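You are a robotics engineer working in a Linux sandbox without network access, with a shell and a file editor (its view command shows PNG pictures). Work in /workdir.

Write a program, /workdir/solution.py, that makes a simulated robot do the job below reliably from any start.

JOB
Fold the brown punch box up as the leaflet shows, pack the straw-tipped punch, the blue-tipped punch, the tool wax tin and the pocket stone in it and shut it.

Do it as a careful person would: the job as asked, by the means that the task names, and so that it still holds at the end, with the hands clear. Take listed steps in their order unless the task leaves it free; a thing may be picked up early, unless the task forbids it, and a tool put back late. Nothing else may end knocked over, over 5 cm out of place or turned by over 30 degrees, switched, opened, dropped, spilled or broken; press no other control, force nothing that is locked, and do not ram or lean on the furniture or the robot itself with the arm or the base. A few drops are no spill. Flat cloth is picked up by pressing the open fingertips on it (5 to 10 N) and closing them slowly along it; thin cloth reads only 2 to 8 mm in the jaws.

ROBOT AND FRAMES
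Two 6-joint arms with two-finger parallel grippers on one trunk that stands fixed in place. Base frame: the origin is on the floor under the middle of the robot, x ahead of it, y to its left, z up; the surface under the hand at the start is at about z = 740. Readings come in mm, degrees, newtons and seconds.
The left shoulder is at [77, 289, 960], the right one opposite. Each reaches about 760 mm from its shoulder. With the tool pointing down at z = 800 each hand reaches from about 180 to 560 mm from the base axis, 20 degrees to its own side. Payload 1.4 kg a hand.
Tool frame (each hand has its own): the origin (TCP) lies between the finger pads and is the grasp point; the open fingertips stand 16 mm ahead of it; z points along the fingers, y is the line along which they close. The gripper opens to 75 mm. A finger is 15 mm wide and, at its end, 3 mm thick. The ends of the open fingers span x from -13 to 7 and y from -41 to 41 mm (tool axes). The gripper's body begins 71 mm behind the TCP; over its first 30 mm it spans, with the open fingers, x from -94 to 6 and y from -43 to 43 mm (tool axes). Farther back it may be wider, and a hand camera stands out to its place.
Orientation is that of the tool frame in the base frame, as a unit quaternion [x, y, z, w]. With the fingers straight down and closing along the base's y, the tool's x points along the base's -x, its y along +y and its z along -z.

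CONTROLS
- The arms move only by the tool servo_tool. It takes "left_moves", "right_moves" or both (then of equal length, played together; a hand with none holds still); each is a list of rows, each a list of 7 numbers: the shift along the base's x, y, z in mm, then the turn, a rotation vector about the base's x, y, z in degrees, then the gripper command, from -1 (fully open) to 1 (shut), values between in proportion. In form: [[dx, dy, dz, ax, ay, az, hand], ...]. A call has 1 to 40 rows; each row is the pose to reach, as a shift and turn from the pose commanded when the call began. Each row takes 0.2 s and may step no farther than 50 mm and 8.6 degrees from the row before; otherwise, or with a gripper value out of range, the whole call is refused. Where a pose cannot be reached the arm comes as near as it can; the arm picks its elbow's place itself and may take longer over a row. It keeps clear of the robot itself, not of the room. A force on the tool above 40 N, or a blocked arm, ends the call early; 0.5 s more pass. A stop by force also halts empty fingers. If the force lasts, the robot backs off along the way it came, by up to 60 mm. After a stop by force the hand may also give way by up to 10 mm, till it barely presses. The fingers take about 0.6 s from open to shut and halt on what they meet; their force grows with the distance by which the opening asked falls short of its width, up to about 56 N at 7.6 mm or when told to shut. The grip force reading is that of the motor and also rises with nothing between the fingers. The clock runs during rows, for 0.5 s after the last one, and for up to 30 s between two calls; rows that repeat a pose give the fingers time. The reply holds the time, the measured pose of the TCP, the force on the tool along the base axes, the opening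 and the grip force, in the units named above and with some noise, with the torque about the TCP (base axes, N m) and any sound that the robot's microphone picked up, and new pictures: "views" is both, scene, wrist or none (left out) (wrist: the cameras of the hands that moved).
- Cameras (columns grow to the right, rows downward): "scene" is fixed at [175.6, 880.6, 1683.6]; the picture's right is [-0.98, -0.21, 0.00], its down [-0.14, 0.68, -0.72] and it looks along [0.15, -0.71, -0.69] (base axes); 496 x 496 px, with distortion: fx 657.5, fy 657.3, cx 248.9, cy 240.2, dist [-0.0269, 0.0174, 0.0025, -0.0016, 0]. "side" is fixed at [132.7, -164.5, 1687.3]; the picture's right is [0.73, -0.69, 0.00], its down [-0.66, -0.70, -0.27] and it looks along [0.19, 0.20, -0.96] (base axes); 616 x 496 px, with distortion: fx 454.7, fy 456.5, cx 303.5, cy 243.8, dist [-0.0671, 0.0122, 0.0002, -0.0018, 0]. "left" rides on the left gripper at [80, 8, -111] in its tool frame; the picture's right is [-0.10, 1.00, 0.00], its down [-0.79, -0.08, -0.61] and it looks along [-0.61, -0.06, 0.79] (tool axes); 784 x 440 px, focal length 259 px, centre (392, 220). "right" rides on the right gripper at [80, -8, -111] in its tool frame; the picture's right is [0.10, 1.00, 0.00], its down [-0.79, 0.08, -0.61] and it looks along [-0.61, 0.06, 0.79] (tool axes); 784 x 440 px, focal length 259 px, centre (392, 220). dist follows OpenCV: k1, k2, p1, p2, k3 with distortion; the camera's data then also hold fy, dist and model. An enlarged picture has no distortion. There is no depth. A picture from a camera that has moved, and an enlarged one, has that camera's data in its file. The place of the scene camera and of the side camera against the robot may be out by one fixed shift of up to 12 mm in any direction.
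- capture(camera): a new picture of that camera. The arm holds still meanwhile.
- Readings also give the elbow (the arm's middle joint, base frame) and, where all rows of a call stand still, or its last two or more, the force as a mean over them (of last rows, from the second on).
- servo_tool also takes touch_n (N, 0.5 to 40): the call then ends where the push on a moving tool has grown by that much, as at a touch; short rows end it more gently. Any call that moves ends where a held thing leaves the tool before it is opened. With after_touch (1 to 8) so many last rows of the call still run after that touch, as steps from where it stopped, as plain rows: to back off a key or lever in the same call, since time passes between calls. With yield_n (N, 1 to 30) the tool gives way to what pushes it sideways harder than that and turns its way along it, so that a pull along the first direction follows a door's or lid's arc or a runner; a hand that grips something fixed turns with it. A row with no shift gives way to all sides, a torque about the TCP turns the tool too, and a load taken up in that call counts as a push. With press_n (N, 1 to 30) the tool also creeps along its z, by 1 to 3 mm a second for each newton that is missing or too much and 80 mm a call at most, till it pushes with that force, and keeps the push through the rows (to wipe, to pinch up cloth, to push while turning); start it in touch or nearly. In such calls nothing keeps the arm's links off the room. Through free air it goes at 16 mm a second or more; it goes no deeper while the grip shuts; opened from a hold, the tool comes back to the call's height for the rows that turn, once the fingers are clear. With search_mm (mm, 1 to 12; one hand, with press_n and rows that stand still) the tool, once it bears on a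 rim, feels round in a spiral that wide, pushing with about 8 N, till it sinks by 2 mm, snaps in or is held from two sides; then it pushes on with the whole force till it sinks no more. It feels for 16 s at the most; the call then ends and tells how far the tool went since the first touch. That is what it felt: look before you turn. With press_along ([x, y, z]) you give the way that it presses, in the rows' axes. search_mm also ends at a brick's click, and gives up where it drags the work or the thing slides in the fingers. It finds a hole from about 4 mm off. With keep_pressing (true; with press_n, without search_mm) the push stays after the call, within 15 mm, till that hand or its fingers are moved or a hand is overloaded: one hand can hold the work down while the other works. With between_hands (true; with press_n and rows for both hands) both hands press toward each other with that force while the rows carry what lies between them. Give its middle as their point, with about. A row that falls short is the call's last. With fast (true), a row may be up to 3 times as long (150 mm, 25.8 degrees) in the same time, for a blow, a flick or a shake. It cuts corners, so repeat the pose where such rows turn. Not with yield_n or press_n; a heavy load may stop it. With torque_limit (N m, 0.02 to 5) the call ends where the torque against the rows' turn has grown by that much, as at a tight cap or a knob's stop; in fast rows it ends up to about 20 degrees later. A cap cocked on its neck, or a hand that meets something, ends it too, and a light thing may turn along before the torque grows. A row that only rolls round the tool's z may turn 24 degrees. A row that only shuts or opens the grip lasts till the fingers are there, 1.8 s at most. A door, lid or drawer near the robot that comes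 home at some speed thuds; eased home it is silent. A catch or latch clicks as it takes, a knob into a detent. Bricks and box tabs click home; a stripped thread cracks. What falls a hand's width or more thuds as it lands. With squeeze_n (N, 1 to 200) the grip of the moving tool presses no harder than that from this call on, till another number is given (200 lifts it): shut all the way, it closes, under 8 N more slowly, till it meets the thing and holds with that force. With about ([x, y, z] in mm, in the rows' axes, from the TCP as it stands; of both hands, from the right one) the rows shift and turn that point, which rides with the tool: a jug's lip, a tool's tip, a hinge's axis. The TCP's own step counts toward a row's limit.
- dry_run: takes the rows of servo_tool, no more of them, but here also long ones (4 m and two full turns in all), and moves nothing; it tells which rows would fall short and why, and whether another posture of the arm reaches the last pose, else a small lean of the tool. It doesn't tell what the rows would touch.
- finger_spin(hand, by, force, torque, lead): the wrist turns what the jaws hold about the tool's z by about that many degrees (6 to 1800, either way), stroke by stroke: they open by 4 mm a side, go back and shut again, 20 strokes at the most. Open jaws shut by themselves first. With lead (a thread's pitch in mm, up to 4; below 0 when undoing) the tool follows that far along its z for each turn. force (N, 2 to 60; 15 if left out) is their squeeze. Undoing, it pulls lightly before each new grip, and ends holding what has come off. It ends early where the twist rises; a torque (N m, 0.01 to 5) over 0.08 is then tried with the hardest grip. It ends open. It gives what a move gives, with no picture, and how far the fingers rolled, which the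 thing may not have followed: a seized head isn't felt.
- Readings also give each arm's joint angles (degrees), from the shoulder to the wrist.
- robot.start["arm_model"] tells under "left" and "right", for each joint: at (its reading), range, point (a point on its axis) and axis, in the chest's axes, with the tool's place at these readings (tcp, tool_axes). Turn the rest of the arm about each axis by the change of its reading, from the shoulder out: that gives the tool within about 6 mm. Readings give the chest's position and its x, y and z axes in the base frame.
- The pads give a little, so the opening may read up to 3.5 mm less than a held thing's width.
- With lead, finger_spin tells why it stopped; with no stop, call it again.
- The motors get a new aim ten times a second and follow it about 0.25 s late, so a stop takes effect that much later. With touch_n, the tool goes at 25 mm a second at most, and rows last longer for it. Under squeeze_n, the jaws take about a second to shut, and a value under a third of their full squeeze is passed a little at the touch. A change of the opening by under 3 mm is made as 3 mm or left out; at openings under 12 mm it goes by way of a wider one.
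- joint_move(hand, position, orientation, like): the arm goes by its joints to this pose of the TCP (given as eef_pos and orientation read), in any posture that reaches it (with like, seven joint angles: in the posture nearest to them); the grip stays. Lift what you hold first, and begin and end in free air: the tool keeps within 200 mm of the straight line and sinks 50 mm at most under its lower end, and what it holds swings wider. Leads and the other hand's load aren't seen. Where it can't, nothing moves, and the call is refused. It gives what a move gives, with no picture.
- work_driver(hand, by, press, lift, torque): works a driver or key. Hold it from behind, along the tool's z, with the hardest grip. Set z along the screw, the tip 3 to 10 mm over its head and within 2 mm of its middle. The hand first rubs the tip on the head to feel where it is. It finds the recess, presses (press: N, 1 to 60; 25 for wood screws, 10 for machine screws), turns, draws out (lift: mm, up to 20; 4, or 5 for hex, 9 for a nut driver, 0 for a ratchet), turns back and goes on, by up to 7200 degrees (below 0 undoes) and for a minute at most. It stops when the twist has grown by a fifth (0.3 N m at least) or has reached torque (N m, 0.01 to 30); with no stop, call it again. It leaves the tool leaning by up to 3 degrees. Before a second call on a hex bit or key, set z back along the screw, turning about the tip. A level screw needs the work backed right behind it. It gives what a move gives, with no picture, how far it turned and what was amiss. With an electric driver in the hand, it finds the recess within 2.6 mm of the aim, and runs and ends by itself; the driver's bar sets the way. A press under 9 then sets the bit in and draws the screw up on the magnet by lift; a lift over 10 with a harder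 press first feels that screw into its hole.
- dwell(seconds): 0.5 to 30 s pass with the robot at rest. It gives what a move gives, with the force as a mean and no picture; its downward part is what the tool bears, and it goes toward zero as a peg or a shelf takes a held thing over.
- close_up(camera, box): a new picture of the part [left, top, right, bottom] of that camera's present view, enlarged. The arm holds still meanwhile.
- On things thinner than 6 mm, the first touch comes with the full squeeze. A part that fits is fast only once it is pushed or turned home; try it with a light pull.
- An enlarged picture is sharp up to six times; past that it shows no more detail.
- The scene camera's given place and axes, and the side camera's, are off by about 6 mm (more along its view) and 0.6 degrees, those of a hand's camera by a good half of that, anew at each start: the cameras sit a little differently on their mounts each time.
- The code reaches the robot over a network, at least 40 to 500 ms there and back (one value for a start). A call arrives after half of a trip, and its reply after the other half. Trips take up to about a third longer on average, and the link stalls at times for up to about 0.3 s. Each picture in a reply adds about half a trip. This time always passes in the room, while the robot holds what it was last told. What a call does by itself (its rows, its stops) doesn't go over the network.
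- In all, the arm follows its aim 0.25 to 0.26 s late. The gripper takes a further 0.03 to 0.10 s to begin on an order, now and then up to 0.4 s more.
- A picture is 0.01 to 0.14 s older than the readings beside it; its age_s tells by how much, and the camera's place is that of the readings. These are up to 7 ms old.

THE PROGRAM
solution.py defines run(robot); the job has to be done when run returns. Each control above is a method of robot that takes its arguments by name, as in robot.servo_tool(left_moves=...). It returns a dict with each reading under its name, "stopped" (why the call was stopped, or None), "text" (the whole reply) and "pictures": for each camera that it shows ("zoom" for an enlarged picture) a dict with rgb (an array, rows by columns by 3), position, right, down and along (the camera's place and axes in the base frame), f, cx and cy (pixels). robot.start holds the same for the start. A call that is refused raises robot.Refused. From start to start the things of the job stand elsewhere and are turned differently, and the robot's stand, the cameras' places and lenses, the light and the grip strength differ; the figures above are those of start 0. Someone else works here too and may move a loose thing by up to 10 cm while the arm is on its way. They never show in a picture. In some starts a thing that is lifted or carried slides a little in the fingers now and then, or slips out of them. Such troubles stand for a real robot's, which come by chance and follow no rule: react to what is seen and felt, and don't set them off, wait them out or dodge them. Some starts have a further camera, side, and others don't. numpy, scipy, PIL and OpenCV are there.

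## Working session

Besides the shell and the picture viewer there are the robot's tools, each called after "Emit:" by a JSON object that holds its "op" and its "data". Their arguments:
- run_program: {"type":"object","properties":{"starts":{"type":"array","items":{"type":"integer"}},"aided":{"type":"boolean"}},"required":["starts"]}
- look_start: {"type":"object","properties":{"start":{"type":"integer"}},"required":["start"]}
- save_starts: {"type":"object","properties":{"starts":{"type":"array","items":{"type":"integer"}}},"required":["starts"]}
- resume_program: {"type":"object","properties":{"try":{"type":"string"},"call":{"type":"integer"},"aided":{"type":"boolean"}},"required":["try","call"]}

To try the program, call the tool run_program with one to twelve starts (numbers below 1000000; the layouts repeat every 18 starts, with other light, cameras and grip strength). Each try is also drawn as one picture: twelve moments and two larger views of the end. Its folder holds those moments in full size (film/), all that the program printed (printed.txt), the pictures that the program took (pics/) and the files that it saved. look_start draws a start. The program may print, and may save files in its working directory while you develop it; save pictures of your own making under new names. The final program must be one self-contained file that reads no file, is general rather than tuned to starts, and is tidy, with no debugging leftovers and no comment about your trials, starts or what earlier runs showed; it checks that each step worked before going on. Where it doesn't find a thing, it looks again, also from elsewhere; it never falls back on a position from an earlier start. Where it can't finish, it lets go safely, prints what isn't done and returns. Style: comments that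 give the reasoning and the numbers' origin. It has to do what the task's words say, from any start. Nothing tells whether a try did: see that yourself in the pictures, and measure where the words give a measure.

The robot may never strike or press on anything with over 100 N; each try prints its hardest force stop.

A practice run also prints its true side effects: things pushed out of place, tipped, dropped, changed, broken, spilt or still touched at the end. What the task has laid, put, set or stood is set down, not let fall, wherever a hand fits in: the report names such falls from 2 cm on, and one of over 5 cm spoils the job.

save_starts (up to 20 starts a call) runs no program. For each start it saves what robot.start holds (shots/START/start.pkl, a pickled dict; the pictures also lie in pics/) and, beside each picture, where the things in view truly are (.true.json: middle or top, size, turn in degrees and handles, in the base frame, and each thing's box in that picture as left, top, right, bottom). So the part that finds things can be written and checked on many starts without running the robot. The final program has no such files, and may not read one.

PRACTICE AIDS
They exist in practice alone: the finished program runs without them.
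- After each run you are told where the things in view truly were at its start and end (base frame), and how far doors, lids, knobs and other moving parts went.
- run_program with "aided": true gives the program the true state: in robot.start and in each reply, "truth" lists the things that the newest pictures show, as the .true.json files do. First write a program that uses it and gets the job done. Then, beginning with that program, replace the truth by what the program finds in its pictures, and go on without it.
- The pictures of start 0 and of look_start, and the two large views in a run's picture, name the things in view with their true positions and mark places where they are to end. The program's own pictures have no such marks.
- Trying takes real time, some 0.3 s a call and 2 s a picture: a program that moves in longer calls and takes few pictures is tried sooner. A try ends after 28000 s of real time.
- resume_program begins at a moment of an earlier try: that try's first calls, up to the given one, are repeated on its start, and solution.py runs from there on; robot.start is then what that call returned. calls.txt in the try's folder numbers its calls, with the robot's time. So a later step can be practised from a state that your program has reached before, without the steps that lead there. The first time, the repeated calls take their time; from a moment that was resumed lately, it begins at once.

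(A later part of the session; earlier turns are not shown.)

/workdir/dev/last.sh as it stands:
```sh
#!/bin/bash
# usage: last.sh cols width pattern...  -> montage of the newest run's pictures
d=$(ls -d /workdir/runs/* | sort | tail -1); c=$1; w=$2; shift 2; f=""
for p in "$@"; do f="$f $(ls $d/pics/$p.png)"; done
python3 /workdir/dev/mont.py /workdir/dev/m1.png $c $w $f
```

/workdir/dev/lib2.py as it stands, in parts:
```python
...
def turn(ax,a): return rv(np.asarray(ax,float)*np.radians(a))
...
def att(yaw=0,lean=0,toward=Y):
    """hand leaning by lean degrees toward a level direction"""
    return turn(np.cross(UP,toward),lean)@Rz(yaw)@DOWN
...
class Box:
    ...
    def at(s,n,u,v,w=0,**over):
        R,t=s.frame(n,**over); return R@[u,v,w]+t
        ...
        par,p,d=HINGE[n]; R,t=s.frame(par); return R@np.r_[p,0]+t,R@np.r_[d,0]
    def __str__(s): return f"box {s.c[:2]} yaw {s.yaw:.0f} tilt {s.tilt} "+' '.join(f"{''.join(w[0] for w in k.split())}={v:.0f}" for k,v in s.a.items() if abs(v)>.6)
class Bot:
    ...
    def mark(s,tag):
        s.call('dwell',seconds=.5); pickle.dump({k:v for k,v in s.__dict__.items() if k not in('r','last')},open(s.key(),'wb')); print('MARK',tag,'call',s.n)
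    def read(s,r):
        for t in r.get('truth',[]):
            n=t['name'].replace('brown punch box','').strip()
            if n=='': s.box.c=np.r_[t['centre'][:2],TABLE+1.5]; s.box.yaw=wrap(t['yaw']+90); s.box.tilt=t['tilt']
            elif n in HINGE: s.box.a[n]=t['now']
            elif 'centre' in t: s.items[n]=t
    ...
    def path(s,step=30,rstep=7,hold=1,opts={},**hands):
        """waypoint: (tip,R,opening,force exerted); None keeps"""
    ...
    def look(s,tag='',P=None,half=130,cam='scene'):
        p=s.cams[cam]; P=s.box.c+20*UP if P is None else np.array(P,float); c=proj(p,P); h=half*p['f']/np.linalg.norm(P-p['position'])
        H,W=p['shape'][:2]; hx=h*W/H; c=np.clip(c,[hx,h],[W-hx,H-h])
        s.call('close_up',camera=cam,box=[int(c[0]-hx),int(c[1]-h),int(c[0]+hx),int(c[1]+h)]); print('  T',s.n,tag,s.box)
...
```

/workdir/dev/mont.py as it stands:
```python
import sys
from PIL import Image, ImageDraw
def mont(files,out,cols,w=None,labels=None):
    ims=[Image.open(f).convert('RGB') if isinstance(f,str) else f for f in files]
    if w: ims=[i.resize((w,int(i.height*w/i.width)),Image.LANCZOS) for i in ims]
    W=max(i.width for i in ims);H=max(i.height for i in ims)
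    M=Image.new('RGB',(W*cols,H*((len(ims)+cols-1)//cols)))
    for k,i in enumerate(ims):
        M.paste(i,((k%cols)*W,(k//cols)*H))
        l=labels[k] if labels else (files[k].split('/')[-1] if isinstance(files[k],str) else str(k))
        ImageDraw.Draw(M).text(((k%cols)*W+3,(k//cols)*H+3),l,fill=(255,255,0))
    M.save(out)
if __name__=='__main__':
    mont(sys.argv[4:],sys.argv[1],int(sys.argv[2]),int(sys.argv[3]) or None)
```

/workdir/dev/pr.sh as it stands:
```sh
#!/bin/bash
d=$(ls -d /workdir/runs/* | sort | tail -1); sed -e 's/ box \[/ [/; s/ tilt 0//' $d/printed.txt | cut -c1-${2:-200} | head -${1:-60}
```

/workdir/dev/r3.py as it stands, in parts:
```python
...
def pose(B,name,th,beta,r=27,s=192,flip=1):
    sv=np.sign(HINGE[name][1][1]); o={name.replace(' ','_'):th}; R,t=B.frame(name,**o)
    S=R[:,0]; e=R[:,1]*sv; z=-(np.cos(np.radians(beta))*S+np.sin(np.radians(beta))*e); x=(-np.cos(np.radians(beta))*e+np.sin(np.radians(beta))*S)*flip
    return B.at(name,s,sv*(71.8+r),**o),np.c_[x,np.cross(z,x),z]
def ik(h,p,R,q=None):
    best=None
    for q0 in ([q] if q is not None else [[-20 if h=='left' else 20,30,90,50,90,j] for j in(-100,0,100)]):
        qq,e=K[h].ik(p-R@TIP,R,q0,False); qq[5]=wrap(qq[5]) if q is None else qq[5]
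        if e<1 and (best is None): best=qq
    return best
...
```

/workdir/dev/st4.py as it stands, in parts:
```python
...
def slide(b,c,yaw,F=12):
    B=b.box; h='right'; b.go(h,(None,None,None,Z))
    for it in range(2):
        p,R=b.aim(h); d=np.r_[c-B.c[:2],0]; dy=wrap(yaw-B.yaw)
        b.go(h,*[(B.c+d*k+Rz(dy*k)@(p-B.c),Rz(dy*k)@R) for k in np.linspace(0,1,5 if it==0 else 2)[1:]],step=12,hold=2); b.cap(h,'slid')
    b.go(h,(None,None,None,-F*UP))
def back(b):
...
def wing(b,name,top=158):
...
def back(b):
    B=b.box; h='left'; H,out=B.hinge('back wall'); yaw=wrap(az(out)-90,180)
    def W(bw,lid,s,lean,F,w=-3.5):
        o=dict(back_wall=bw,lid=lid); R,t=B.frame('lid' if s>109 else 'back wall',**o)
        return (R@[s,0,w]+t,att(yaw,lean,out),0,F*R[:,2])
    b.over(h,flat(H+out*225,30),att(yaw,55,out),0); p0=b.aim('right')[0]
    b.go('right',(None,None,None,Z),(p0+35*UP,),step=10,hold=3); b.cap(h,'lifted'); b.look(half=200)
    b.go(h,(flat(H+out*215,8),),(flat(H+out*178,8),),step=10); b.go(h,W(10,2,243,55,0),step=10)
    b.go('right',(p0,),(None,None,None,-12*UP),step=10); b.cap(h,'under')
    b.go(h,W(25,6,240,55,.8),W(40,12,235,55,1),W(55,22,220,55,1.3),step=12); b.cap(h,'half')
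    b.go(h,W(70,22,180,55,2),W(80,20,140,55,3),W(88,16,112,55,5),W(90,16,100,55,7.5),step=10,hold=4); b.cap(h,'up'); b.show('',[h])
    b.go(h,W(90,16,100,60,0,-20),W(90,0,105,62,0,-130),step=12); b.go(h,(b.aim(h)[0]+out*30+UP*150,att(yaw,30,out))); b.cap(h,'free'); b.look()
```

Emit:
{"op": "resume_program", "data": {"try": "045_start13", "call": 271, "aided": true}}

```text
start 13: the program ran to its end; ended at 543 s after 39 calls; force stops 0; side effects: punch box front is still touched; punch box inner is still touched; picture: runs/048_start13/film.png
truly, at the start (base frame, mm): brown punch box middle [360.0, -50.0, 741.0], turned -93.0 degrees; straw-tipped punch middle [471.0, 128.0, 749.0], turned -31.0 degrees; brown punch box inside top [361.0, -50.0, 743.0], turned -93.0 degrees; blue-tipped punch middle [395.0, 243.0, 748.0], turned -146.0 degrees; tool wax tin middle [406.0, -231.0, 749.0], turned -53.0 degrees; pocket stone middle [499.0, -212.0, 748.0], turned -100.0 degrees; brown punch box right side middle [354.0, -149.0, 741.0], turned to -0.0 degrees (shut 90.0, open 0.0); brown punch box left front ear middle [276.0, 54.0, 741.0], turned to -0.0 degrees (shut 90.0, open 0.0); brown punch box left side middle [365.0, 49.0, 741.0], turned to -0.0 degrees (shut 90.0, open 0.0); brown punch box right back ear middle [440.0, -154.0, 741.0], turned to 0.0 degrees (shut 90.0, open 0.0); brown punch box right front ear middle [265.0, -144.0, 741.0], turned to -0.0 degrees (shut 90.0, open 0.0); brown punch box left back ear middle [451.0, 44.0, 741.0], turned to 0.0 degrees (shut 90.0, open 0.0); brown punch box front wall middle [273.0, -45.0, 741.0], turned to -0.0 degrees (shut 90.0, open 0.0); brown punch box back wall middle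 [446.0, -55.0, 741.0], turned to -0.0 degrees (shut 90.0, open 0.0); brown punch box wall top middle [247.0, -44.0, 741.0], turned to -0.0 degrees (shut 90.0, open 0.0); brown punch box inner wall middle [222.0, -42.0, 741.0], turned to -0.0 degrees (shut 90.0, open 0.0)
truly, at the end (base frame, mm): brown punch box middle [385.0, -39.0, 741.0], turned 1.0 degrees; straw-tipped punch middle [528.0, 226.0, 749.0], turned -1.0 degrees; brown punch box inside top [385.0, -37.0, 743.0], turned 1.0 degrees; blue-tipped punch middle [537.0, 281.0, 748.0], turned -180.0 degrees; tool wax tin middle [505.0, -331.0, 749.0], turned -53.0 degrees; pocket stone middle [521.0, -241.0, 748.0], turned -179.0 degrees; brown punch box wall top middle [385.0, -100.0, 787.0], turned to 85.8 degrees (shut 90.0, open 0.0); brown punch box inner wall middle [385.0, -97.0, 765.0], turned to 94.7 degrees (shut 90.0, open 0.0); brown punch box front wall middle [385.0, -103.0, 764.0], turned to 89.6 degrees (shut 90.0, open 0.0); brown punch box left front ear middle [337.0, -100.0, 765.0], turned to 89.6 degrees (shut 90.0, open 0.0); brown punch box right front ear middle [434.0, -100.0, 765.0], turned to 89.6 degrees (shut 90.0, open 0.0); brown punch box left side middle [308.0, -40.0, 764.0], turned to 89.0 degrees (shut 90.0, open 0.0); brown punch box right side middle [462.0, -38.0, 764.0], turned to 89.0 degrees (shut 90.0, open 0.0); brown punch box right back ear middle [436.0, 18.0, 764.0], turned to 99.2 degrees (shut 90.0, open 0.0); brown punch box left back ear middle [333.0, 20.0, 764.0], turned to 91.7 degrees (shut 90.0, open 0.0); brown punch box back wall middle [384.0, 48.0, 742.0], turned to -0.0 degrees (shut 90.0, open 0.0)
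truly, parts that move: brown punch box right side turns from 90 (shut) to 0 (open) degrees: -0 at the start, -0 to 89 on the way, 89 at the end; brown punch box left front ear turns from 90 (shut) to 0 (open) degrees: -0 at the start, -0 to 89.6 on the way, 89.6 at the end; brown punch box left side turns from 90 (shut) to 0 (open) degrees: -0 at the start, -0 to 89 on the way, 89 at the end; brown punch box right back ear turns from 90 (shut) to 0 (open) degrees: 0 at the start, 0 to 172 on the way, 99.2 at the end; brown punch box right front ear turns from 90 (shut) to 0 (open) degrees: -0 at the start, -0 to 89.6 on the way, 89.6 at the end; brown punch box left back ear turns from 90 (shut) to 0 (open) degrees: 0 at the start, 0 to 159.6 on the way, 91.7 at the end; brown punch box front wall turns from 90 (shut) to 0 (open) degrees: -0 at the start, -0 to 89.7 on the way, 89.6 at the end; brown punch box back wall turns from 90 (shut) to 0 (open) degrees: -0 at the start, -0.4 to -0 on the way, -0 at the end
  T 283 over box [385. -38.] yaw 90 tilt 0 ls=89 rs=89 lfe=90 rfe=90 lbe=78 rbe=172 fw=90 wt=84 iw=96
283  l [446.5 -11.2  35.7] lag [-3.2  1.7 -8.7] F [-1.8  1.9  2.2] o 0.0
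  T 285 rest box [385. -38.] yaw 90 tilt 0 ls=89 rs=89 lfe=90 rfe=90 lbe=78 rbe=100 fw=90 wt=84 iw=96
  T 290 over box [385. -38.] yaw 90 tilt 0 ls=89 rs=89 lfe=90 rfe=90 lbe=160 rbe=100 fw=90 wt=85 iw=96
290  l [320.3 -11.5  24.5] lag [6.4 2.  2.5] F [ 2.4 -1.1 -1.1] o 0.0
  T 292 rest box [385. -38.] yaw 90 tilt 0 ls=89 rs=89 lfe=90 rfe=90 lbe=92 rbe=99 fw=90 wt=85 iw=96
MARK ears call 293
  T 296 lifted box [383. -41.] yaw 90 tilt 2 ls=89 rs=89 lfe=90 rfe=90 lbe=92 rbe=99 fw=90 wt=86 iw=95
  T 297  box [383. -41.] yaw 90 tilt 2 ls=89 rs=89 lfe=90 rfe=90 lbe=92 rbe=99 fw=90 wt=86 iw=95
  T 301 under box [385. -39.] yaw 91 tilt 0 ls=89 rs=89 lfe=90 rfe=90 lbe=92 rbe=99 fw=90 wt=86 iw=95
  T 303 half box [385. -39.] yaw 91 tilt 0 ls=89 rs=89 lfe=90 rfe=90 lbe=92 rbe=99 fw=90 wt=86 iw=95
  T 305 up box [385. -39.] yaw 91 tilt 0 ls=89 rs=89 lfe=90 rfe=90 lbe=92 rbe=99 fw=90 wt=86 iw=95
305  l [383.8  12.7  53.5] lag [  0.   16.  -16.3] F [1.  0.6 0.9] o 0.0
  T 308 free box [385. -39.] yaw 91 tilt 0 ls=89 rs=89 lfe=90 rfe=90 lbe=92 rbe=99 fw=90 wt=86 iw=95
  T 309  box [385. -39.] yaw 91 tilt 0 ls=89 rs=89 lfe=90 rfe=90 lbe=92 rbe=99 fw=90 wt=86 iw=95
MARK back call 310
```

```bash
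cd /workdir; ls runs/048_start13/pics; python3 dev/mont.py dev/m1.png 3 600 $(ls runs/048_start13/pics/*.png | sed -n '5,7p') $(ls runs/047_start13/pics/*.png | sed -n '1,3p')
```

```text
338_left.json
338_left.png
340_left.json
340_left.png
345_left.json
345_left.png
347_left.json
347_left.png
352_left.json
352_left.png
353_zoom.json
353_zoom.png
357_left.json
357_left.png
359_left.json
359_left.png
361_left.json
361_left.png
364_left.json
364_left.png
365_zoom.json
365_zoom.png
```

View /workdir/dev/m1.png

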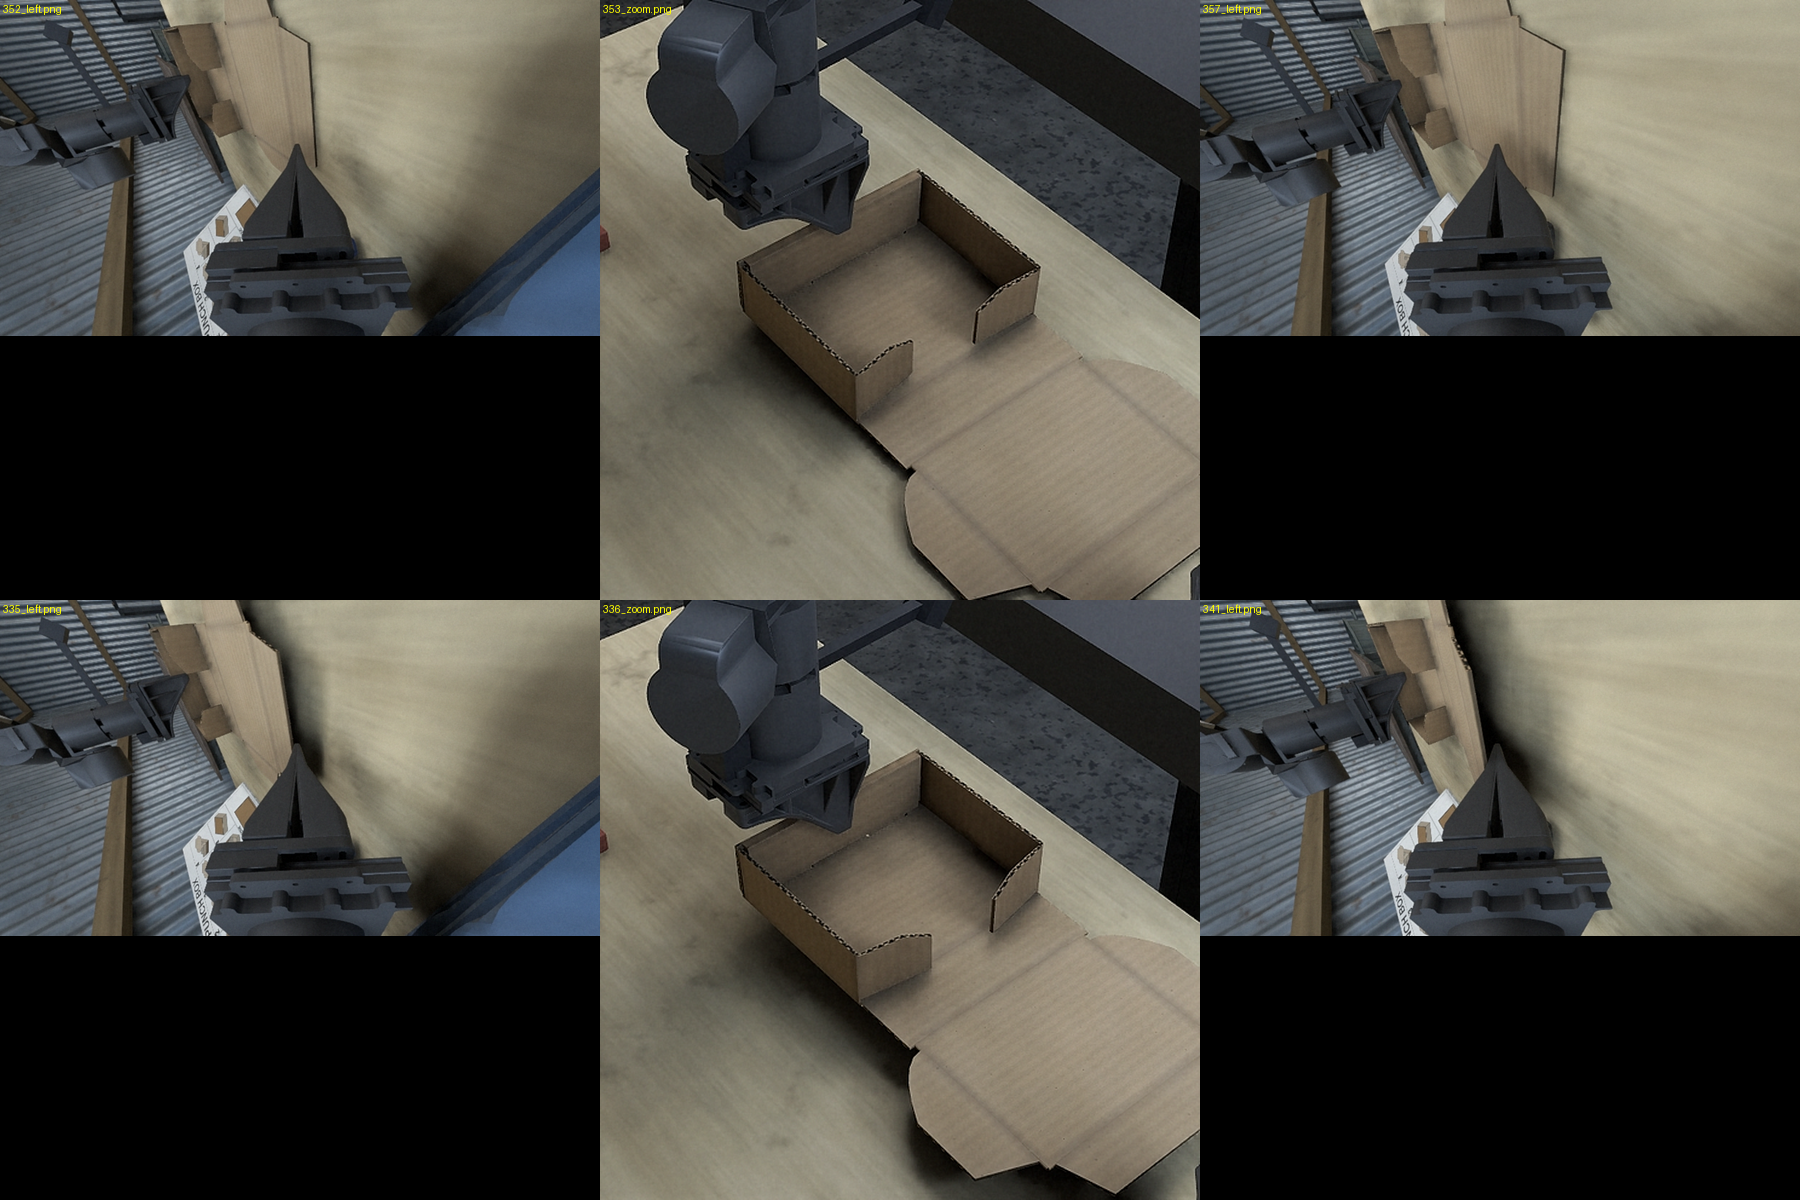

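```bash
cd /workdir; python3 - <<'E'
s=open('dev/st4.py').read()
s=s.replace("""p0=b.aim('right')[0]
    b.go('right',(None,None,None,Z),(p0+35*UP,),step=10,hold=3)""","""p0,R0=b.aim('right'); T=turn(np.cross(out,UP),11); E=B.at('',-65,0)
    b.go('right',(None,None,None,Z),(E+T@(p0-E)+12*UP,T@R0),step=10,hold=3)""").replace("b.go('right',(p0,),(None,None,None,-12*UP),step=10)","b.go('right',(p0,R0),(None,None,None,-12*UP),step=10)")
open('dev/st4.py','w').write(s)
E
cat > solution.py <<'E'
import sys; sys.path.insert(0,'/workdir/dev')
from st4 import *
def run(robot):
    b=Bot(robot); B=b.box
    back(b); b.mark('back')
    slide(b,np.array([385,0]),120); b.mark('slid')
    wing(b,'left lid wing'); wing(b,'right lid wing'); b.look(); b.mark('wings')
E
```

```text
(no output)
```

Emit:
{"op": "resume_program", "data": {"try": "048_start13", "call": 293, "aided": true}}

```text
start 13: the program crashed; ended at 558 s after 27 calls; force stops 0; side effects: punch box front is still touched; punch box inner is still touched; picture: runs/049_start13/film.png
truly, at the start (base frame, mm): brown punch box middle [360.0, -50.0, 741.0], turned -93.0 degrees; straw-tipped punch middle [471.0, 128.0, 749.0], turned -31.0 degrees; brown punch box inside top [361.0, -50.0, 743.0], turned -93.0 degrees; blue-tipped punch middle [395.0, 243.0, 748.0], turned -146.0 degrees; tool wax tin middle [406.0, -231.0, 749.0], turned -53.0 degrees; pocket stone middle [499.0, -212.0, 748.0], turned -100.0 degrees; brown punch box right side middle [354.0, -149.0, 741.0], turned to -0.0 degrees (shut 90.0, open 0.0); brown punch box left front ear middle [276.0, 54.0, 741.0], turned to -0.0 degrees (shut 90.0, open 0.0); brown punch box left side middle [365.0, 49.0, 741.0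], turned to -0.0 degrees (shut 90.0, open 0.0); brown punch box right back ear middle [440.0, -154.0, 741.0], turned to 0.0 degrees (shut 90.0, open 0.0); brown punch box right front ear middle [265.0, -144.0, 741.0], turned to -0.0 degrees (shut 90.0, open 0.0); brown punch box left back ear middle [451.0, 44.0, 741.0], turned to 0.0 degrees (shut 90.0, open 0.0); brown punch box front wall middle [273.0, -45.0, 741.0], turned to -0.0 degrees (shut 90.0, open 0.0); brown punch box back wall middle [446.0, -55.0, 741.0], turned to -0.0 degrees (shut 90.0, open 0.0); brown punch box wall top middle [247.0, -44.0, 741.0], turned to -0.0 degrees (shut 90.0, open 0.0); brown punch box inner wall middle [222.0, -42.0, 741.0], turned to -0.0 degrees (shut 90.0, open 0.0)
truly, at the end (base frame, mm): brown punch box middle [386.0, -1.0, 741.0], turned 30.0 degrees; straw-tipped punch middle [528.0, 226.0, 749.0], turned -1.0 degrees; brown punch box inside top [385.0, 1.0, 743.0], turned 30.0 degrees; blue-tipped punch middle [537.0, 281.0, 748.0], turned -180.0 degrees; tool wax tin middle [505.0, -331.0, 749.0], turned -53.0 degrees; pocket stone middle [521.0, -241.0, 748.0], turned -179.0 degrees; brown punch box wall top middle [416.0, -54.0, 787.0], turned to 85.4 degrees (shut 90.0, open 0.0); brown punch box inner wall middle [415.0, -51.0, 765.0], turned to 95.2 degrees (shut 90.0, open 0.0); brown punch box front wall middle [418.0, -57.0, 764.0], turned to 89.6 degrees (shut 90.0, open 0.0); brown punch box left front ear middle [374.0, -78.0, 765.0], turned to 89.6 degrees (shut 90.0, open 0.0); brown punch box right front ear middle [458.0, -30.0, 765.0], turned to 89.6 degrees (shut 90.0, open 0.0); brown punch box left lid wing middle [240.0, 76.0, 817.0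], turned to 0.0 degrees (shut 90.0, open 0.0); brown punch box left side middle [319.0, -39.0, 764.0], turned to 89.0 degrees (shut 90.0, open 0.0); brown punch box right side middle [453.0, 37.0, 764.0], turned to 89.0 degrees (shut 90.0, open 0.0); brown punch box lid flap middle [293.0, 163.0, 873.0], turned to 1.1 degrees (shut 90.0, open 0.0); brown punch box right back ear middle [403.0, 74.0, 764.0], turned to 99.4 degrees (shut 90.0, open 0.0)
truly, parts that move: brown punch box right side turns from 90 (shut) to 0 (open) degrees: -0 at the start, -0 to 89 on the way, 89 at the end; brown punch box left front ear turns from 90 (shut) to 0 (open) degrees: -0 at the start, -0 to 89.6 on the way, 89.6 at the end; brown punch box left side turns from 90 (shut) to 0 (open) degrees: -0 at the start, -0 to 89 on the way, 89 at the end; brown punch box right back ear turns from 90 (shut) to 0 (open) degrees: 0 at the start, 0 to 172 on the way, 99.4 at the end; brown punch box right front ear turns from 90 (shut) to 0 (open) degrees: -0 at the start, -0 to 89.6 on the way, 89.6 at the end; brown punch box left back ear turns from 90 (shut) to 0 (open) degrees: 0 at the start, 0 to 159.6 on the way, 91.9 at the end; brown punch box front wall turns from 90 (shut) to 0 (open) degrees: -0 at the start, -0 to 89.9 on the way, 89.6 at the end; brown punch box back wall turns from 90 (shut) to 0 (open) degrees: -0 at the start, -0.4 to 91.1 on the way, 42.1 at the end
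90 wt=85 iw=96
  T 297  box [381. -39.] yaw 91 tilt 10 ls=89 rs=89 lfe=90 rfe=90 lbe=92 rbe=99 fw=90 wt=85 iw=96
  T 301 under box [386. -40.] yaw 91 tilt 1 ls=89 rs=89 lfe=90 rfe=90 lbe=92 rbe=99 fw=90 wt=85 iw=96 l=8 lf=1
  T 303 half box [386. -40.] yaw 90 tilt 0 ls=89 rs=89 lfe=90 rfe=90 lbe=92 rbe=99 fw=90 wt=85 iw=96 l=13 lf=2
  T 305 up box [386. -40.] yaw 90 tilt 0 ls=89 rs=89 lfe=90 rfe=90 lbe=101 rbe=102 fw=90 wt=85 iw=96 bw=91 l=23 lf=2
305  l [387.6  16.8  62.4] lag [ -1.6  11.  -25.2] F [-1.5  5.2  3.6] o 0.0
  T 308 free box [386. -41.] yaw 90 tilt 0 ls=89 rs=89 lfe=90 rfe=90 lbe=92 rbe=100 fw=90 wt=85 iw=95 bw=42 l=8 lf=1
  T 309  box [386. -41.] yaw 90 tilt 0 ls=89 rs=89 lfe=90 rfe=90 lbe=92 rbe=100 fw=90 wt=85 iw=95 bw=42 l=8 lf=1
MARK back call 310
  T 313 slid box [386.  -1.] yaw 120 tilt 0 ls=89 rs=89 lfe=90 rfe=90 lbe=92 rbe=99 fw=90 wt=85 iw=95 bw=42 l=8 lf=1
  T 315 slid box [386.  -1.] yaw 120 tilt 0 ls=89 rs=89 lfe=90 rfe=90 lbe=92 rbe=99 fw=90 wt=85 iw=95 bw=42 l=8 lf=1
MARK slid call 317
  !! 319 servo_tool ["left hand out of reach, approached as far as the arm can: row 1 (row 1: the arm would meet the robot's body; short by 4.0 mm and 0.0 degrees)"]
319 stop l [192.9  94.8 134.2] lag [0. 0. 0.] F [0.  0.8 1. ] o 40.0 | r [416.9 -53.9  20.9] lag [0. 0. 0.] F [ 2.5  1.  12.8] o 9.0
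[ 94.3 -16.1 159.2  11.8 129.8 -58.3] [33.3 57.1 66.7 57.7 88.7  5.9] [0.01, 0.03, 0.04] [-0.03, -0.04, -0.04]
  T 320  box [386.  -1.] yaw 120 tilt 0 ls=89 rs=89 lfe=90 rfe=90 lbe=92 rbe=99 fw=90 wt=85 iw=95 bw=42 l=8 lf=1
Traceback (most recent call last):
  File "solution.py", line 7, in run
    wing(b,'left lid wing'); wing(b,'right lid wing'); b.look(); b.mark('wings')
    ~~~~^^^^^^^^^^^^^^^^^^^
  File "/workdir/dev/st4.py", line 29, in wing
    b.over(h,p,R,40,z=250); e=b.settle(h); b.cap(h,'before')
                              ~~~~~~~~^^^
  File "/workdir/dev/lib2.py", line 118, in settle
    s.go(h,(s.aim(h)[0]+e*.8,))
    ~~~~^^^^^^^^^^^^^^^^^^^^^^^
  File "/workdir/dev/lib2.py", line 112, in go
    def go(s,h,*w,**k): return s.path(**{h:list(w)},**k)
                               ~~~~~~^^^^^^^^^^^^^^^^^^^
  File "/workdir/dev/lib2.py", line 110, in path
    raise RuntimeError('STOP '+str(r['stopped']))
RuntimeError: STOP None
```

```bash
cd /workdir; dev/pr.sh 50 | sed 's/ls=.*lbe/lbe/; s/fw=.*iw=[0-9]*//'
```

```text
  T 296 lifted [381. -39.] yaw 91 tilt 10 lbe=92 rbe=99 
  T 297  [381. -39.] yaw 91 tilt 10 lbe=92 rbe=99 
  T 301 under [386. -40.] yaw 91 tilt 1 lbe=92 rbe=99  l=8 lf=1
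  T 303 half [386. -40.] yaw 90 lbe=92 rbe=99  l=13 lf=2
  T 305 up [386. -40.] yaw 90 lbe=101 rbe=102  bw=91 l=23 lf=2
305  l [387.6  16.8  62.4] lag [ -1.6  11.  -25.2] F [-1.5  5.2  3.6] o 0.0
  T 308 free [386. -41.] yaw 90 lbe=92 rbe=100  bw=42 l=8 lf=1
  T 309  [386. -41.] yaw 90 lbe=92 rbe=100  bw=42 l=8 lf=1
MARK back call 310
  T 313 slid [386.  -1.] yaw 120 lbe=92 rbe=99  bw=42 l=8 lf=1
  T 315 slid [386.  -1.] yaw 120 lbe=92 rbe=99  bw=42 l=8 lf=1
MARK slid call 317
  !! 319 servo_tool ["left hand out of reach, approached as far as the arm can: row 1 (row 1: the arm would meet the robot's body; short by 4.0 mm and 0.0 degrees)"]
319 stop l [192.9  94.8 134.2] lag [0. 0. 0.] F [0.  0.8 1. ] o 40.0 | r [416.9 -53.9  20.9] lag [0. 0. 0.] F [ 2.5  1.  12.8] o 9.0
[ 94.3 -16.1 159.2  11.8 129.8 -58.3] [33.3 57.1 66.7 57.7 88.7  5.9] [0.01, 0.03, 0.04] [-0.03, -0.04, -0.04]
  T 320  [386.  -1.] yaw 120 lbe=92 rbe=99  bw=42 l=8 lf=1
Traceback (most recent call last):
  File "solution.py", line 7, in run
    wing(b,'left lid wing'); wing(b,'right lid wing'); b.look(); b.mark('wings')
    ~~~~^^^^^^^^^^^^^^^^^^^
  File "/workdir/dev/st4.py", line 29, in wing
    b.over(h,p,R,40,z=250); e=b.settle(h); b.cap(h,'before')
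                              ~~~~~~~~^^^
  File "/workdir/dev/lib2.py", line 118, in settle
    s.go(h,(s.aim(h)[0]+e*.8,))
    ~~~~^^^^^^^^^^^^^^^^^^^^^^^
  File "/workdir/dev/lib2.py", line 112, in go
    def go(s,h,*w,**k): return s.path(**{h:list(w)},**k)
                               ~~~~~~^^^^^^^^^^^^^^^^^^^
  File "/workdir/dev/lib2.py", line 110, in path
    raise RuntimeError('STOP '+str(r['stopped']))
RuntimeError: STOP None
```

```bash
cd /workdir/dev; cat > r4.py <<'E'
from r3 import *
res=[]
for cx in (380,400,420,440):
 for cy in (-80,-50,-20,10):
  for yaw in (95,100,105,110,115,120):
    B=Box(); B.c=np.r_[cx,cy,741.5]; B.yaw=yaw; B.a['back wall']=42; B.a['lid']=8
    m=[];wx=[]
    for name in ('left lid wing','right lid wing'):
        for th in (0,80,160):
            p,R=pose(B,name,th,22); q=ik('left',p,R)
            if q is None: m.append(-99); continue
            m.append(min(175-q[2],q[2]-25,85-abs(q[3]),q[4]-15,165-q[4],116-abs(q[5])))
            if th==0 and name[0]=='l': wx=(p-R[:,2]*230)
    q=ik('right',B.at('',-60.6,0,20),att(yaw-90)); 
    if q is not None: res.append((min(min(m),85-q[3]),cx,cy,yaw,np.round(wx),np.round(m),round(q[3])))
for r in sorted(res,key=lambda r:-r[0])[:25]: print(*r)
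E
python3 r4.py
```

```text
30.674673354784403 380 -80 120 [ 76.  77. 998.] [32. 52. 42. 31. 44. 35.] 47
30.618196678707065 400 -80 120 [ 96.  77. 998.] [32. 51. 42. 31. 42. 37.] 50
30.574447322092148 420 -80 120 [116.  77. 998.] [32. 51. 41. 31. 39. 37.] 54
26.508349764299425 440 -80 120 [136.  77. 998.] [32. 50. 41. 31. 36. 34.] 58
26.25500775960529 440 -80 115 [151. 103. 998.] [26. 50. 39. 30. 33. 27.] 57
25.353916347128376 420 -80 115 [131. 103. 998.] [25. 51. 39. 30. 36. 29.] 53
25.253724233146926 380 -50 120 [ 76. 107. 998.] [25. 53. 41. 30. 44. 29.] 50
24.96723119013643 380 -80 115 [ 91. 103. 998.] [25. 53. 40. 30. 41. 34.] 46
24.92900810078831 400 -80 115 [111. 103. 998.] [25. 52. 40. 30. 38. 32.] 49
24.883664275159504 420 -50 120 [116. 107. 998.] [25. 52. 40. 30. 40. 33.] 57
24.81351700805189 400 -50 120 [ 96. 107. 998.] [25. 53. 40. 30. 42. 32.] 53
22.99226078377874 440 -50 120 [136. 107. 998.] [25. 52. 40. 30. 37. 31.] 62
19.76966163187626 420 -80 110 [148. 127. 998.] [20. 52. 38. 24. 32. 23.] 52
19.569921478190935 440 -50 115 [151. 133. 998.] [20. 52. 38. 27. 34. 24.] 60
18.85486999181819 400 -80 110 [128. 127. 998.] [19. 52. 38. 29. 35. 25.] 48
18.556706645140196 420 -50 115 [131. 133. 998.] [19. 53. 38. 30. 36. 26.] 56
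18.436495289415376 380 -80 110 [108. 127. 998.] [18. 53. 39. 30. 38. 27.] 45
18.420321126768926 380 -20 120 [ 76. 137. 998.] [18. 49. 39. 30. 44. 24.] 53
18.136416630968085 440 -20 120 [136. 137. 998.] [19. 53. 39. 30. 38. 27.] 67
18.100533496666856 380 -50 115 [ 91. 133. 998.] [18. 54. 39. 30. 41. 28.] 49
18.049140518700455 400 -50 115 [111. 133. 998.] [18. 53. 39. 30. 39. 28.] 52
18.033018518883722 420 -20 120 [116. 137. 998.] [18. 54. 39. 30. 40. 29.] 61
18.008931678641645 440 -80 110 [168. 127. 998.] [21. 50. 38. 18. 28. 21.] 56
17.939688367725267 400 -20 120 [ 96. 137. 998.] [18. 52. 39. 30. 42. 27.] 56
14.459556734294296 440 -50 110 [168. 157. 998.] [15. 52. 38. 14. 29. 17.] 59
```

```bash
cd /workdir; sed -i 's/def __str__(s): return f"box {s.c\[:2\]} yaw {s.yaw:.0f} tilt {s.tilt} "+/def __str__(s): return f"box {s.c[:2]} yaw {s.yaw:.0f} tilt {s.tilt} "+/; s/if abs(v)>.6)/if abs(v)>.6 and not(SHORT and ("front" in k or "side" in k or k in("wall top","inner wall"))))/; s/^KP=/SHORT=1; KP=/' dev/lib2.py
cat > solution.py <<'E'
import sys; sys.path.insert(0,'/workdir/dev')
from st4 import *
def run(robot):
    b=Bot(robot); B=b.box
    slide(b,np.array([430,-65]),110); b.mark('slid')
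    wing(b,'left lid wing'); wing(b,'right lid wing'); b.look(); b.mark('wings')
E
```

```text
(no output)
```

Emit:
{"op": "resume_program", "data": {"try": "049_start13", "call": 310, "aided": true}}

```text
start 13: the program crashed; ended at 558 s after 10 calls; force stops 0; side effects: punch box front is still touched; punch box inner is still touched; picture: runs/050_start13/film.png
truly, at the start (base frame, mm): brown punch box middle [360.0, -50.0, 741.0], turned -93.0 degrees; straw-tipped punch middle [471.0, 128.0, 749.0], turned -31.0 degrees; brown punch box inside top [361.0, -50.0, 743.0], turned -93.0 degrees; blue-tipped punch middle [395.0, 243.0, 748.0], turned -146.0 degrees; tool wax tin middle [406.0, -231.0, 749.0], turned -53.0 degrees; pocket stone middle [499.0, -212.0, 748.0], turned -100.0 degrees; brown punch box right side middle [354.0, -149.0, 741.0], turned to -0.0 degrees (shut 90.0, open 0.0); brown punch box left front ear middle [276.0, 54.0, 741.0], turned to -0.0 degrees (shut 90.0, open 0.0); brown punch box left side middle [365.0, 49.0, 741.0], turned to -0.0 degrees (shut 90.0, open 0.0); brown punch box right back ear middle [440.0, -154.0, 741.0], turned to 0.0 degrees (shut 90.0, open 0.0); brown punch box right front ear middle [265.0, -144.0, 741.0], turned to -0.0 degrees (shut 90.0, open 0.0); brown punch box left back ear middle [451.0, 44.0, 741.0], turned to 0.0 degrees (shut 90.0, open 0.0); brown punch box front wall middle [273.0, -45.0, 741.0], turned to -0.0 degrees (shut 90.0, open 0.0); brown punch box back wall middle [446.0, -55.0, 741.0], turned to -0.0 degrees (shut 90.0, open 0.0); brown punch box wall top middle [247.0, -44.0, 741.0], turned to -0.0 degrees (shut 90.0, open 0.0); brown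 punch box inner wall middle [222.0, -42.0, 741.0], turned to -0.0 degrees (shut 90.0, open 0.0)
truly, at the end (base frame, mm): brown punch box middle [430.0, -65.0, 742.0], turned 20.0 degrees; straw-tipped punch middle [528.0, 226.0, 749.0], turned -1.0 degrees; brown punch box inside top [430.0, -63.0, 743.0], turned 20.0 degrees; blue-tipped punch middle [537.0, 281.0, 748.0], turned -180.0 degrees; tool wax tin middle [505.0, -331.0, 749.0], turned -53.0 degrees; pocket stone middle [521.0, -241.0, 748.0], turned -179.0 degrees; brown punch box wall top middle [451.0, -122.0, 787.0], turned to 85.4 degrees (shut 90.0, open 0.0); brown punch box inner wall middle [450.0, -119.0, 765.0], turned to 95.2 degrees (shut 90.0, open 0.0); brown punch box front wall middle [452.0, -125.0, 764.0], turned to 89.5 degrees (shut 90.0, open 0.0); brown punch box left front ear middle [406.0, -139.0, 765.0], turned to 89.6 degrees (shut 90.0, open 0.0); brown punch box right front ear middle [497.0, -105.0, 764.0], turned to 89.6 degrees (shut 90.0, open 0.0); brown punch box left lid wing middle [299.0, 34.0, 819.0], turned to 0.0 degrees (shut 90.0, open 0.0); brown punch box left side middle [358.0, -92.0, 764.0], turned to 89.0 degrees (shut 90.0, open 0.0); brown punch box right side middle [502.0, -38.0, 764.0], turned to 89.0 degrees (shut 90.0, open 0.0); brown punch box lid flap middle [365.0, 109.0, 876.0], turned to 1.1 degrees (shut 90.0, open 0.0); brown punch box right back ear middle [459.0, 6.0, 765.0], turned to 99.4 degrees (shut 90.0, open 0.0)
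truly, parts that move: brown punch box right side turns from 90 (shut) to 0 (open) degrees: -0 at the start, -0 to 89 on the way, 89 at the end; brown punch box left front ear turns from 90 (shut) to 0 (open) degrees: -0 at the start, -0 to 89.6 on the way, 89.6 at the end; brown punch box left side turns from 90 (shut) to 0 (open) degrees: -0 at the start, -0 to 89 on the way, 89 at the end; brown punch box right back ear turns from 90 (shut) to 0 (open) degrees: 0 at the start, 0 to 102 on the way, 99.4 at the end; brown punch box right front ear turns from 90 (shut) to 0 (open) degrees: -0 at the start, -0 to 89.6 on the way, 89.6 at the end; brown punch box left back ear turns from 90 (shut) to 0 (open) degrees: 0 at the start, 0 to 101.3 on the way, 91.8 at the end; brown punch box front wall turns from 90 (shut) to 0 (open) degrees: -0 at the start, -0 to 89.9 on the way, 89.5 at the end; brown punch box back wall turns from 90 (shut) to 0 (open) degrees: -0 at the start, -0.3 to 91.1 on the way, 41.4 at the end
  T 313 slid box [427. -63.] yaw 110 tilt 0 lbe=92 rbe=99 bw=41 l=8 lf=1
  T 315 slid box [430. -65.] yaw 110 tilt 0 lbe=92 rbe=99 bw=41 l=8 lf=1
MARK slid call 317
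  !! 319 servo_tool ["left hand out of reach, approached as far as the arm can: row 1 (row 1: the arm would meet the robot's body; short by 3.0 mm and 0.0 degrees)"]
319 stop l [258.   64.8 132.8] lag [0. 0. 0.] F [-0.7 -0.1  1.4] o 41.0 | r [ 453.5 -123.1   20. ] lag [0. 0. 0.] F [ 1.9  1.4 12.5] o 9.0
[ 72.3 -14.  162.8 -12.3 112.8 -90.8] [22.9 56.7 67.7 57.1 88.6  5.2] [0.01, 0.01, -0.01] [-0.06, -0.06, -0.02]
  T 320  box [430. -65.] yaw 110 tilt 0 lbe=92 rbe=99 bw=41 l=8 lf=1
Traceback (most recent call last):
  File "solution.py", line 6, in run
    wing(b,'left lid wing'); wing(b,'right lid wing'); b.look(); b.mark('wings')
    ~~~~^^^^^^^^^^^^^^^^^^^
  File "/workdir/dev/st4.py", line 29, in wing
    b.over(h,p,R,40,z=250); e=b.settle(h); b.cap(h,'before')
                              ~~~~~~~~^^^
  File "/workdir/dev/lib2.py", line 118, in settle
    s.go(h,(s.aim(h)[0]+e*.8,))
    ~~~~^^^^^^^^^^^^^^^^^^^^^^^
  File "/workdir/dev/lib2.py", line 112, in go
    def go(s,h,*w,**k): return s.path(**{h:list(w)},**k)
                               ~~~~~~^^^^^^^^^^^^^^^^^^^
  File "/workdir/dev/lib2.py", line 110, in path
    raise RuntimeError('STOP '+str(r['stopped']))
RuntimeError: STOP None
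```

```bash
cd /workdir; dev/pr.sh 14; dev/last.sh 4 490 '*_left'
```

```text
  T 313 slid [427. -63.] yaw 110 lbe=92 rbe=99 bw=41 l=8 lf=1
  T 315 slid [430. -65.] yaw 110 lbe=92 rbe=99 bw=41 l=8 lf=1
MARK slid call 317
  !! 319 servo_tool ["left hand out of reach, approached as far as the arm can: row 1 (row 1: the arm would meet the robot's body; short by 3.0 mm and 0.0 degrees)"]
319 stop l [258.   64.8 132.8] lag [0. 0. 0.] F [-0.7 -0.1  1.4] o 41.0 | r [ 453.5 -123.1   20. ] lag [0. 0. 0.] F [ 1.9  1.4 12.5] o 9.0
[ 72.3 -14.  162.8 -12.3 112.8 -90.8] [22.9 56.7 67.7 57.1 88.6  5.2] [0.01, 0.01, -0.01] [-0.06, -0.06, -0.02]
  T 320  [430. -65.] yaw 110 lbe=92 rbe=99 bw=41 l=8 lf=1
Traceback (most recent call last):
  File "solution.py", line 6, in run
    wing(b,'left lid wing'); wing(b,'right lid wing'); b.look(); b.mark('wings')ls: cannot access '/workdir/runs/050_start13/pics/*_left.png': No such file or directory
Traceback (most recent call last):
  File "/workdir/dev/mont.py", line 14, in <module>
    mont(sys.argv[4:],sys.argv[1],int(sys.argv[2]),int(sys.argv[3]) or None)
    ~~~~^^^^^^^^^^^^^^^^^^^^^^^^^^^^^^^^^^^^^^^^^^^^^^^^^^^^^^^^^^^^^^^^^^^^
  File "/workdir/dev/mont.py", line 6, in mont
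    W=max(i.width for i in ims);H=max(i.height for i in ims)
ValueError: max() iterable argument is empty
```

View /workdir/dev/m1.png

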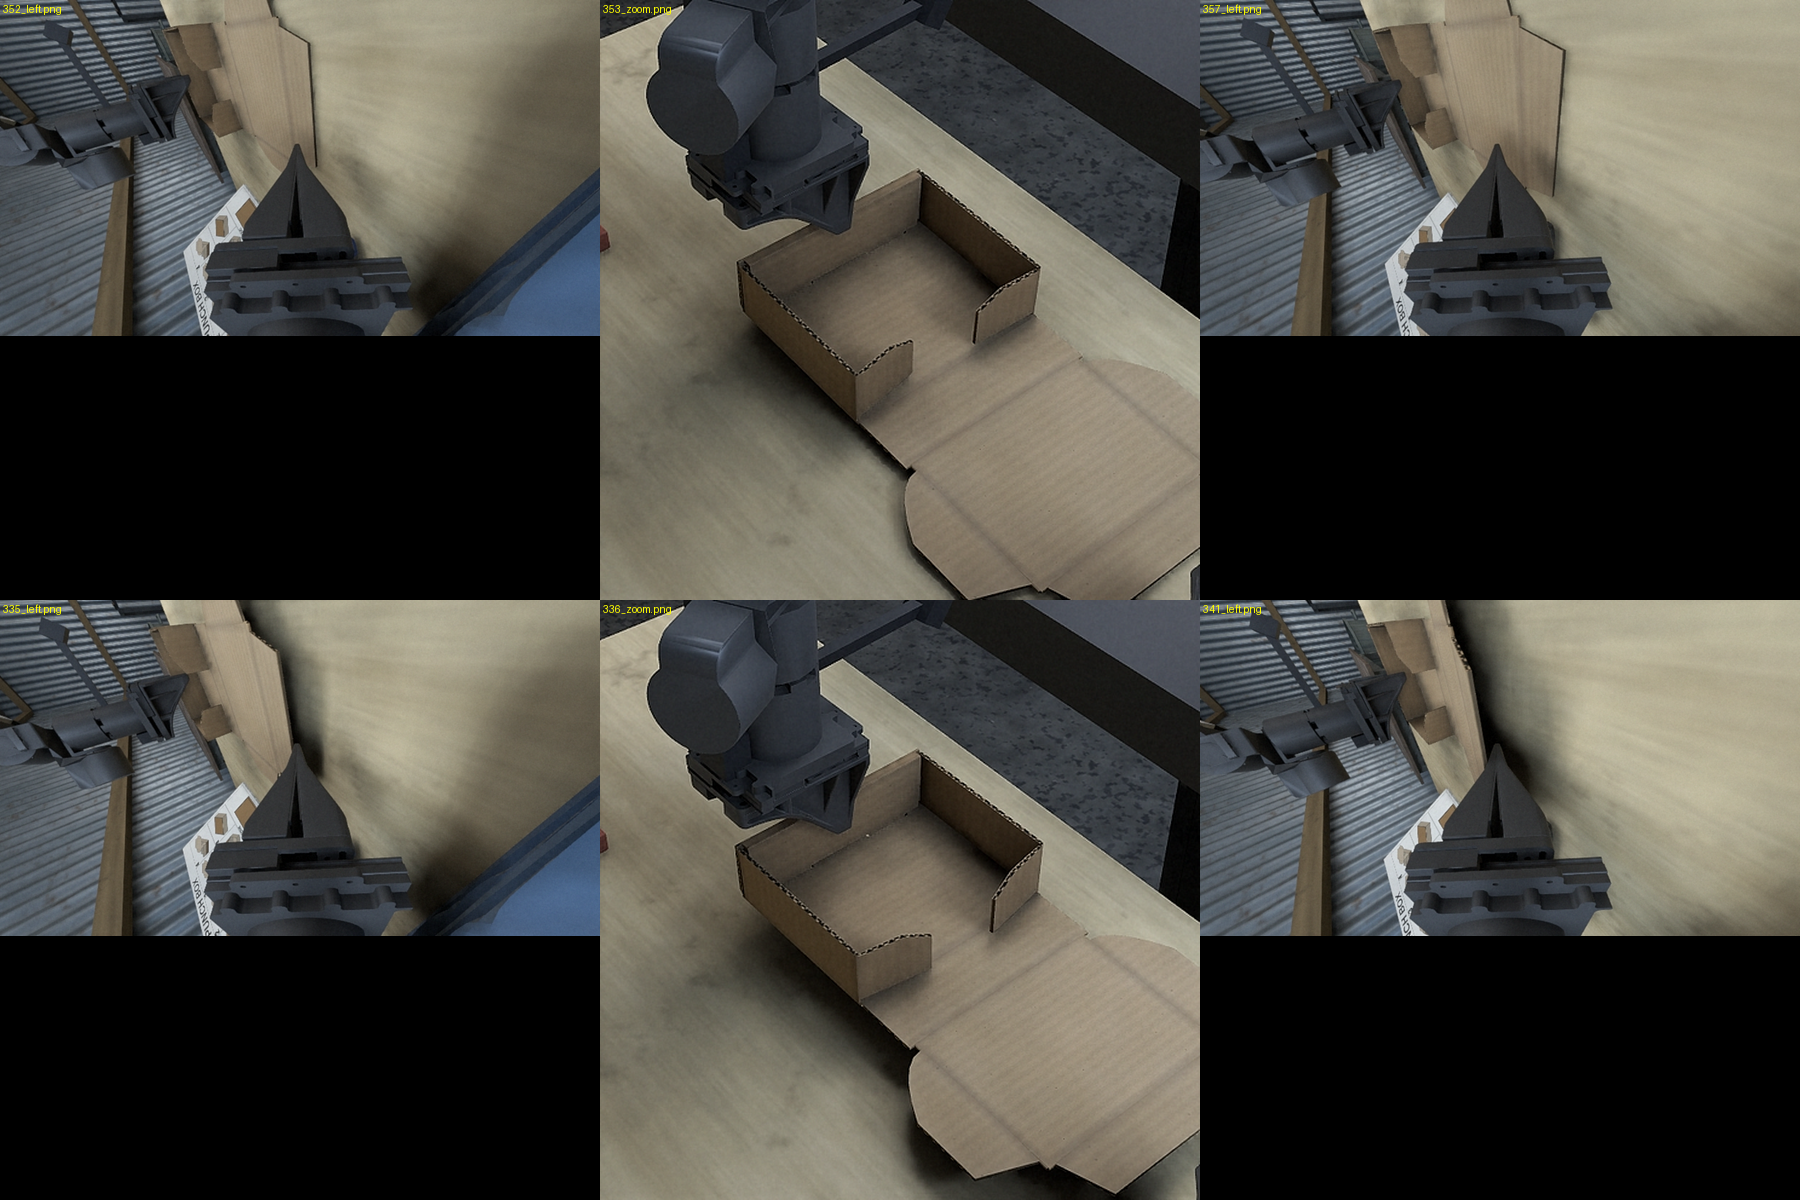

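```bash
cd /workdir/dev; cat > r4.py <<'E'
from r3 import *
for name in ('left lid wing','right lid wing'):
 res=[]
 for cx in (360,380,400,420,440,460):
  for cy in (-110,-80,-50):
   for yaw in (90,95,100,105,110,115,120):
    B=Box(); B.c=np.r_[cx,cy,741.5]; B.yaw=yaw; B.a['back wall']=42; B.a['lid']=8
    m=[];Q=[]
    for th in (0,80,160):
        p,R=pose(B,name,th,18); q=ik('left',p-R[:,2]*(45 if th==0 else 0),R)
        if q is None: m.append(-99); continue
        m.append(min(168-q[2],q[2]-25,85-abs(q[3]),q[4]-15,165-q[4],124-abs(q[5]),65-q[0])); Q.append(np.round(q))
    q=ik('right',B.at('',-60.6,0,20),att(yaw-90)); 
    if q is not None: res.append((round(min(min(m),85-q[3])),cx,cy,yaw,*Q,round(q[3])))
 for r in sorted(res,key=lambda r:-r[0])[:6]: print(*r)
E
python3 r4.py
```

```text
11 440 -110 100 [  54.   -9.  157.  -12.   91. -110.] [ 46.  22. 105.  33.  80. -41.] [25. 41. 87. 47. 53. 11.] 51
11 460 -110 100 [  50.   -6.  155.  -12.   88. -113.] [ 44.  25. 101.  34.  80. -43.] [24. 45. 80. 51. 53. 10.] 55
10 460 -80 105 [  53.  -10.  158.  -11.   93. -107.] [ 43.  20. 108.  32.  81. -39.] [22. 38. 92. 44. 53. 13.] 59
8 420 -110 95 [  50.  -13.  160.  -10.   84. -116.] [ 46.  19. 108.  33.  79. -46.] [26. 42. 85. 52. 53.  5.] 47
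8 460 -110 105 [  57.   -4.  153.  -12.   96. -103.] [ 46.  24. 102.  33.  82. -36.] [26. 40. 89. 43. 54. 17.] 57
7 440 -80 105 [  58.  -13.  160.  -10.   97. -103.] [ 45.  17. 112.  30.  82. -37.] [23. 34. 98. 41. 53. 14.] 55
28 420 -50 115 [ 1. 43. 82. 56. 47. 19.] [ 24.  31.  92.  43.  73. -30.] [ 37.   8. 140.  -6.  90. -92.] 56
26 440 -80 115 [ 5. 46. 75. 56. 47. 24.] [ 26.  37.  81.  46.  74. -28.] [ 39.  15. 132.  -4.  92. -90.] 57
25 400 -80 110 [ 6. 45. 77. 58. 47. 19.] [ 28.  33.  88.  44.  73. -31.] [ 40.  10. 138.  -5.  89. -93.] 48
25 440 -50 115 [ 1. 47. 74. 60. 47. 19.] [ 23.  35.  85.  46.  73. -31.] [ 35.  11. 136.  -5.  89. -94.] 60
24 400 -50 115 [ 1. 38. 90. 53. 47. 19.] [ 25.  27.  97.  40.  73. -29.] [ 40.   5. 144.  -6.  92. -90.] 52
24 420 -50 120 [ 0. 35. 95. 47. 47. 25.] [ 25.  27.  97.  39.  75. -24.] [ 41.   7. 141.  -5.  96. -85.] 57
```

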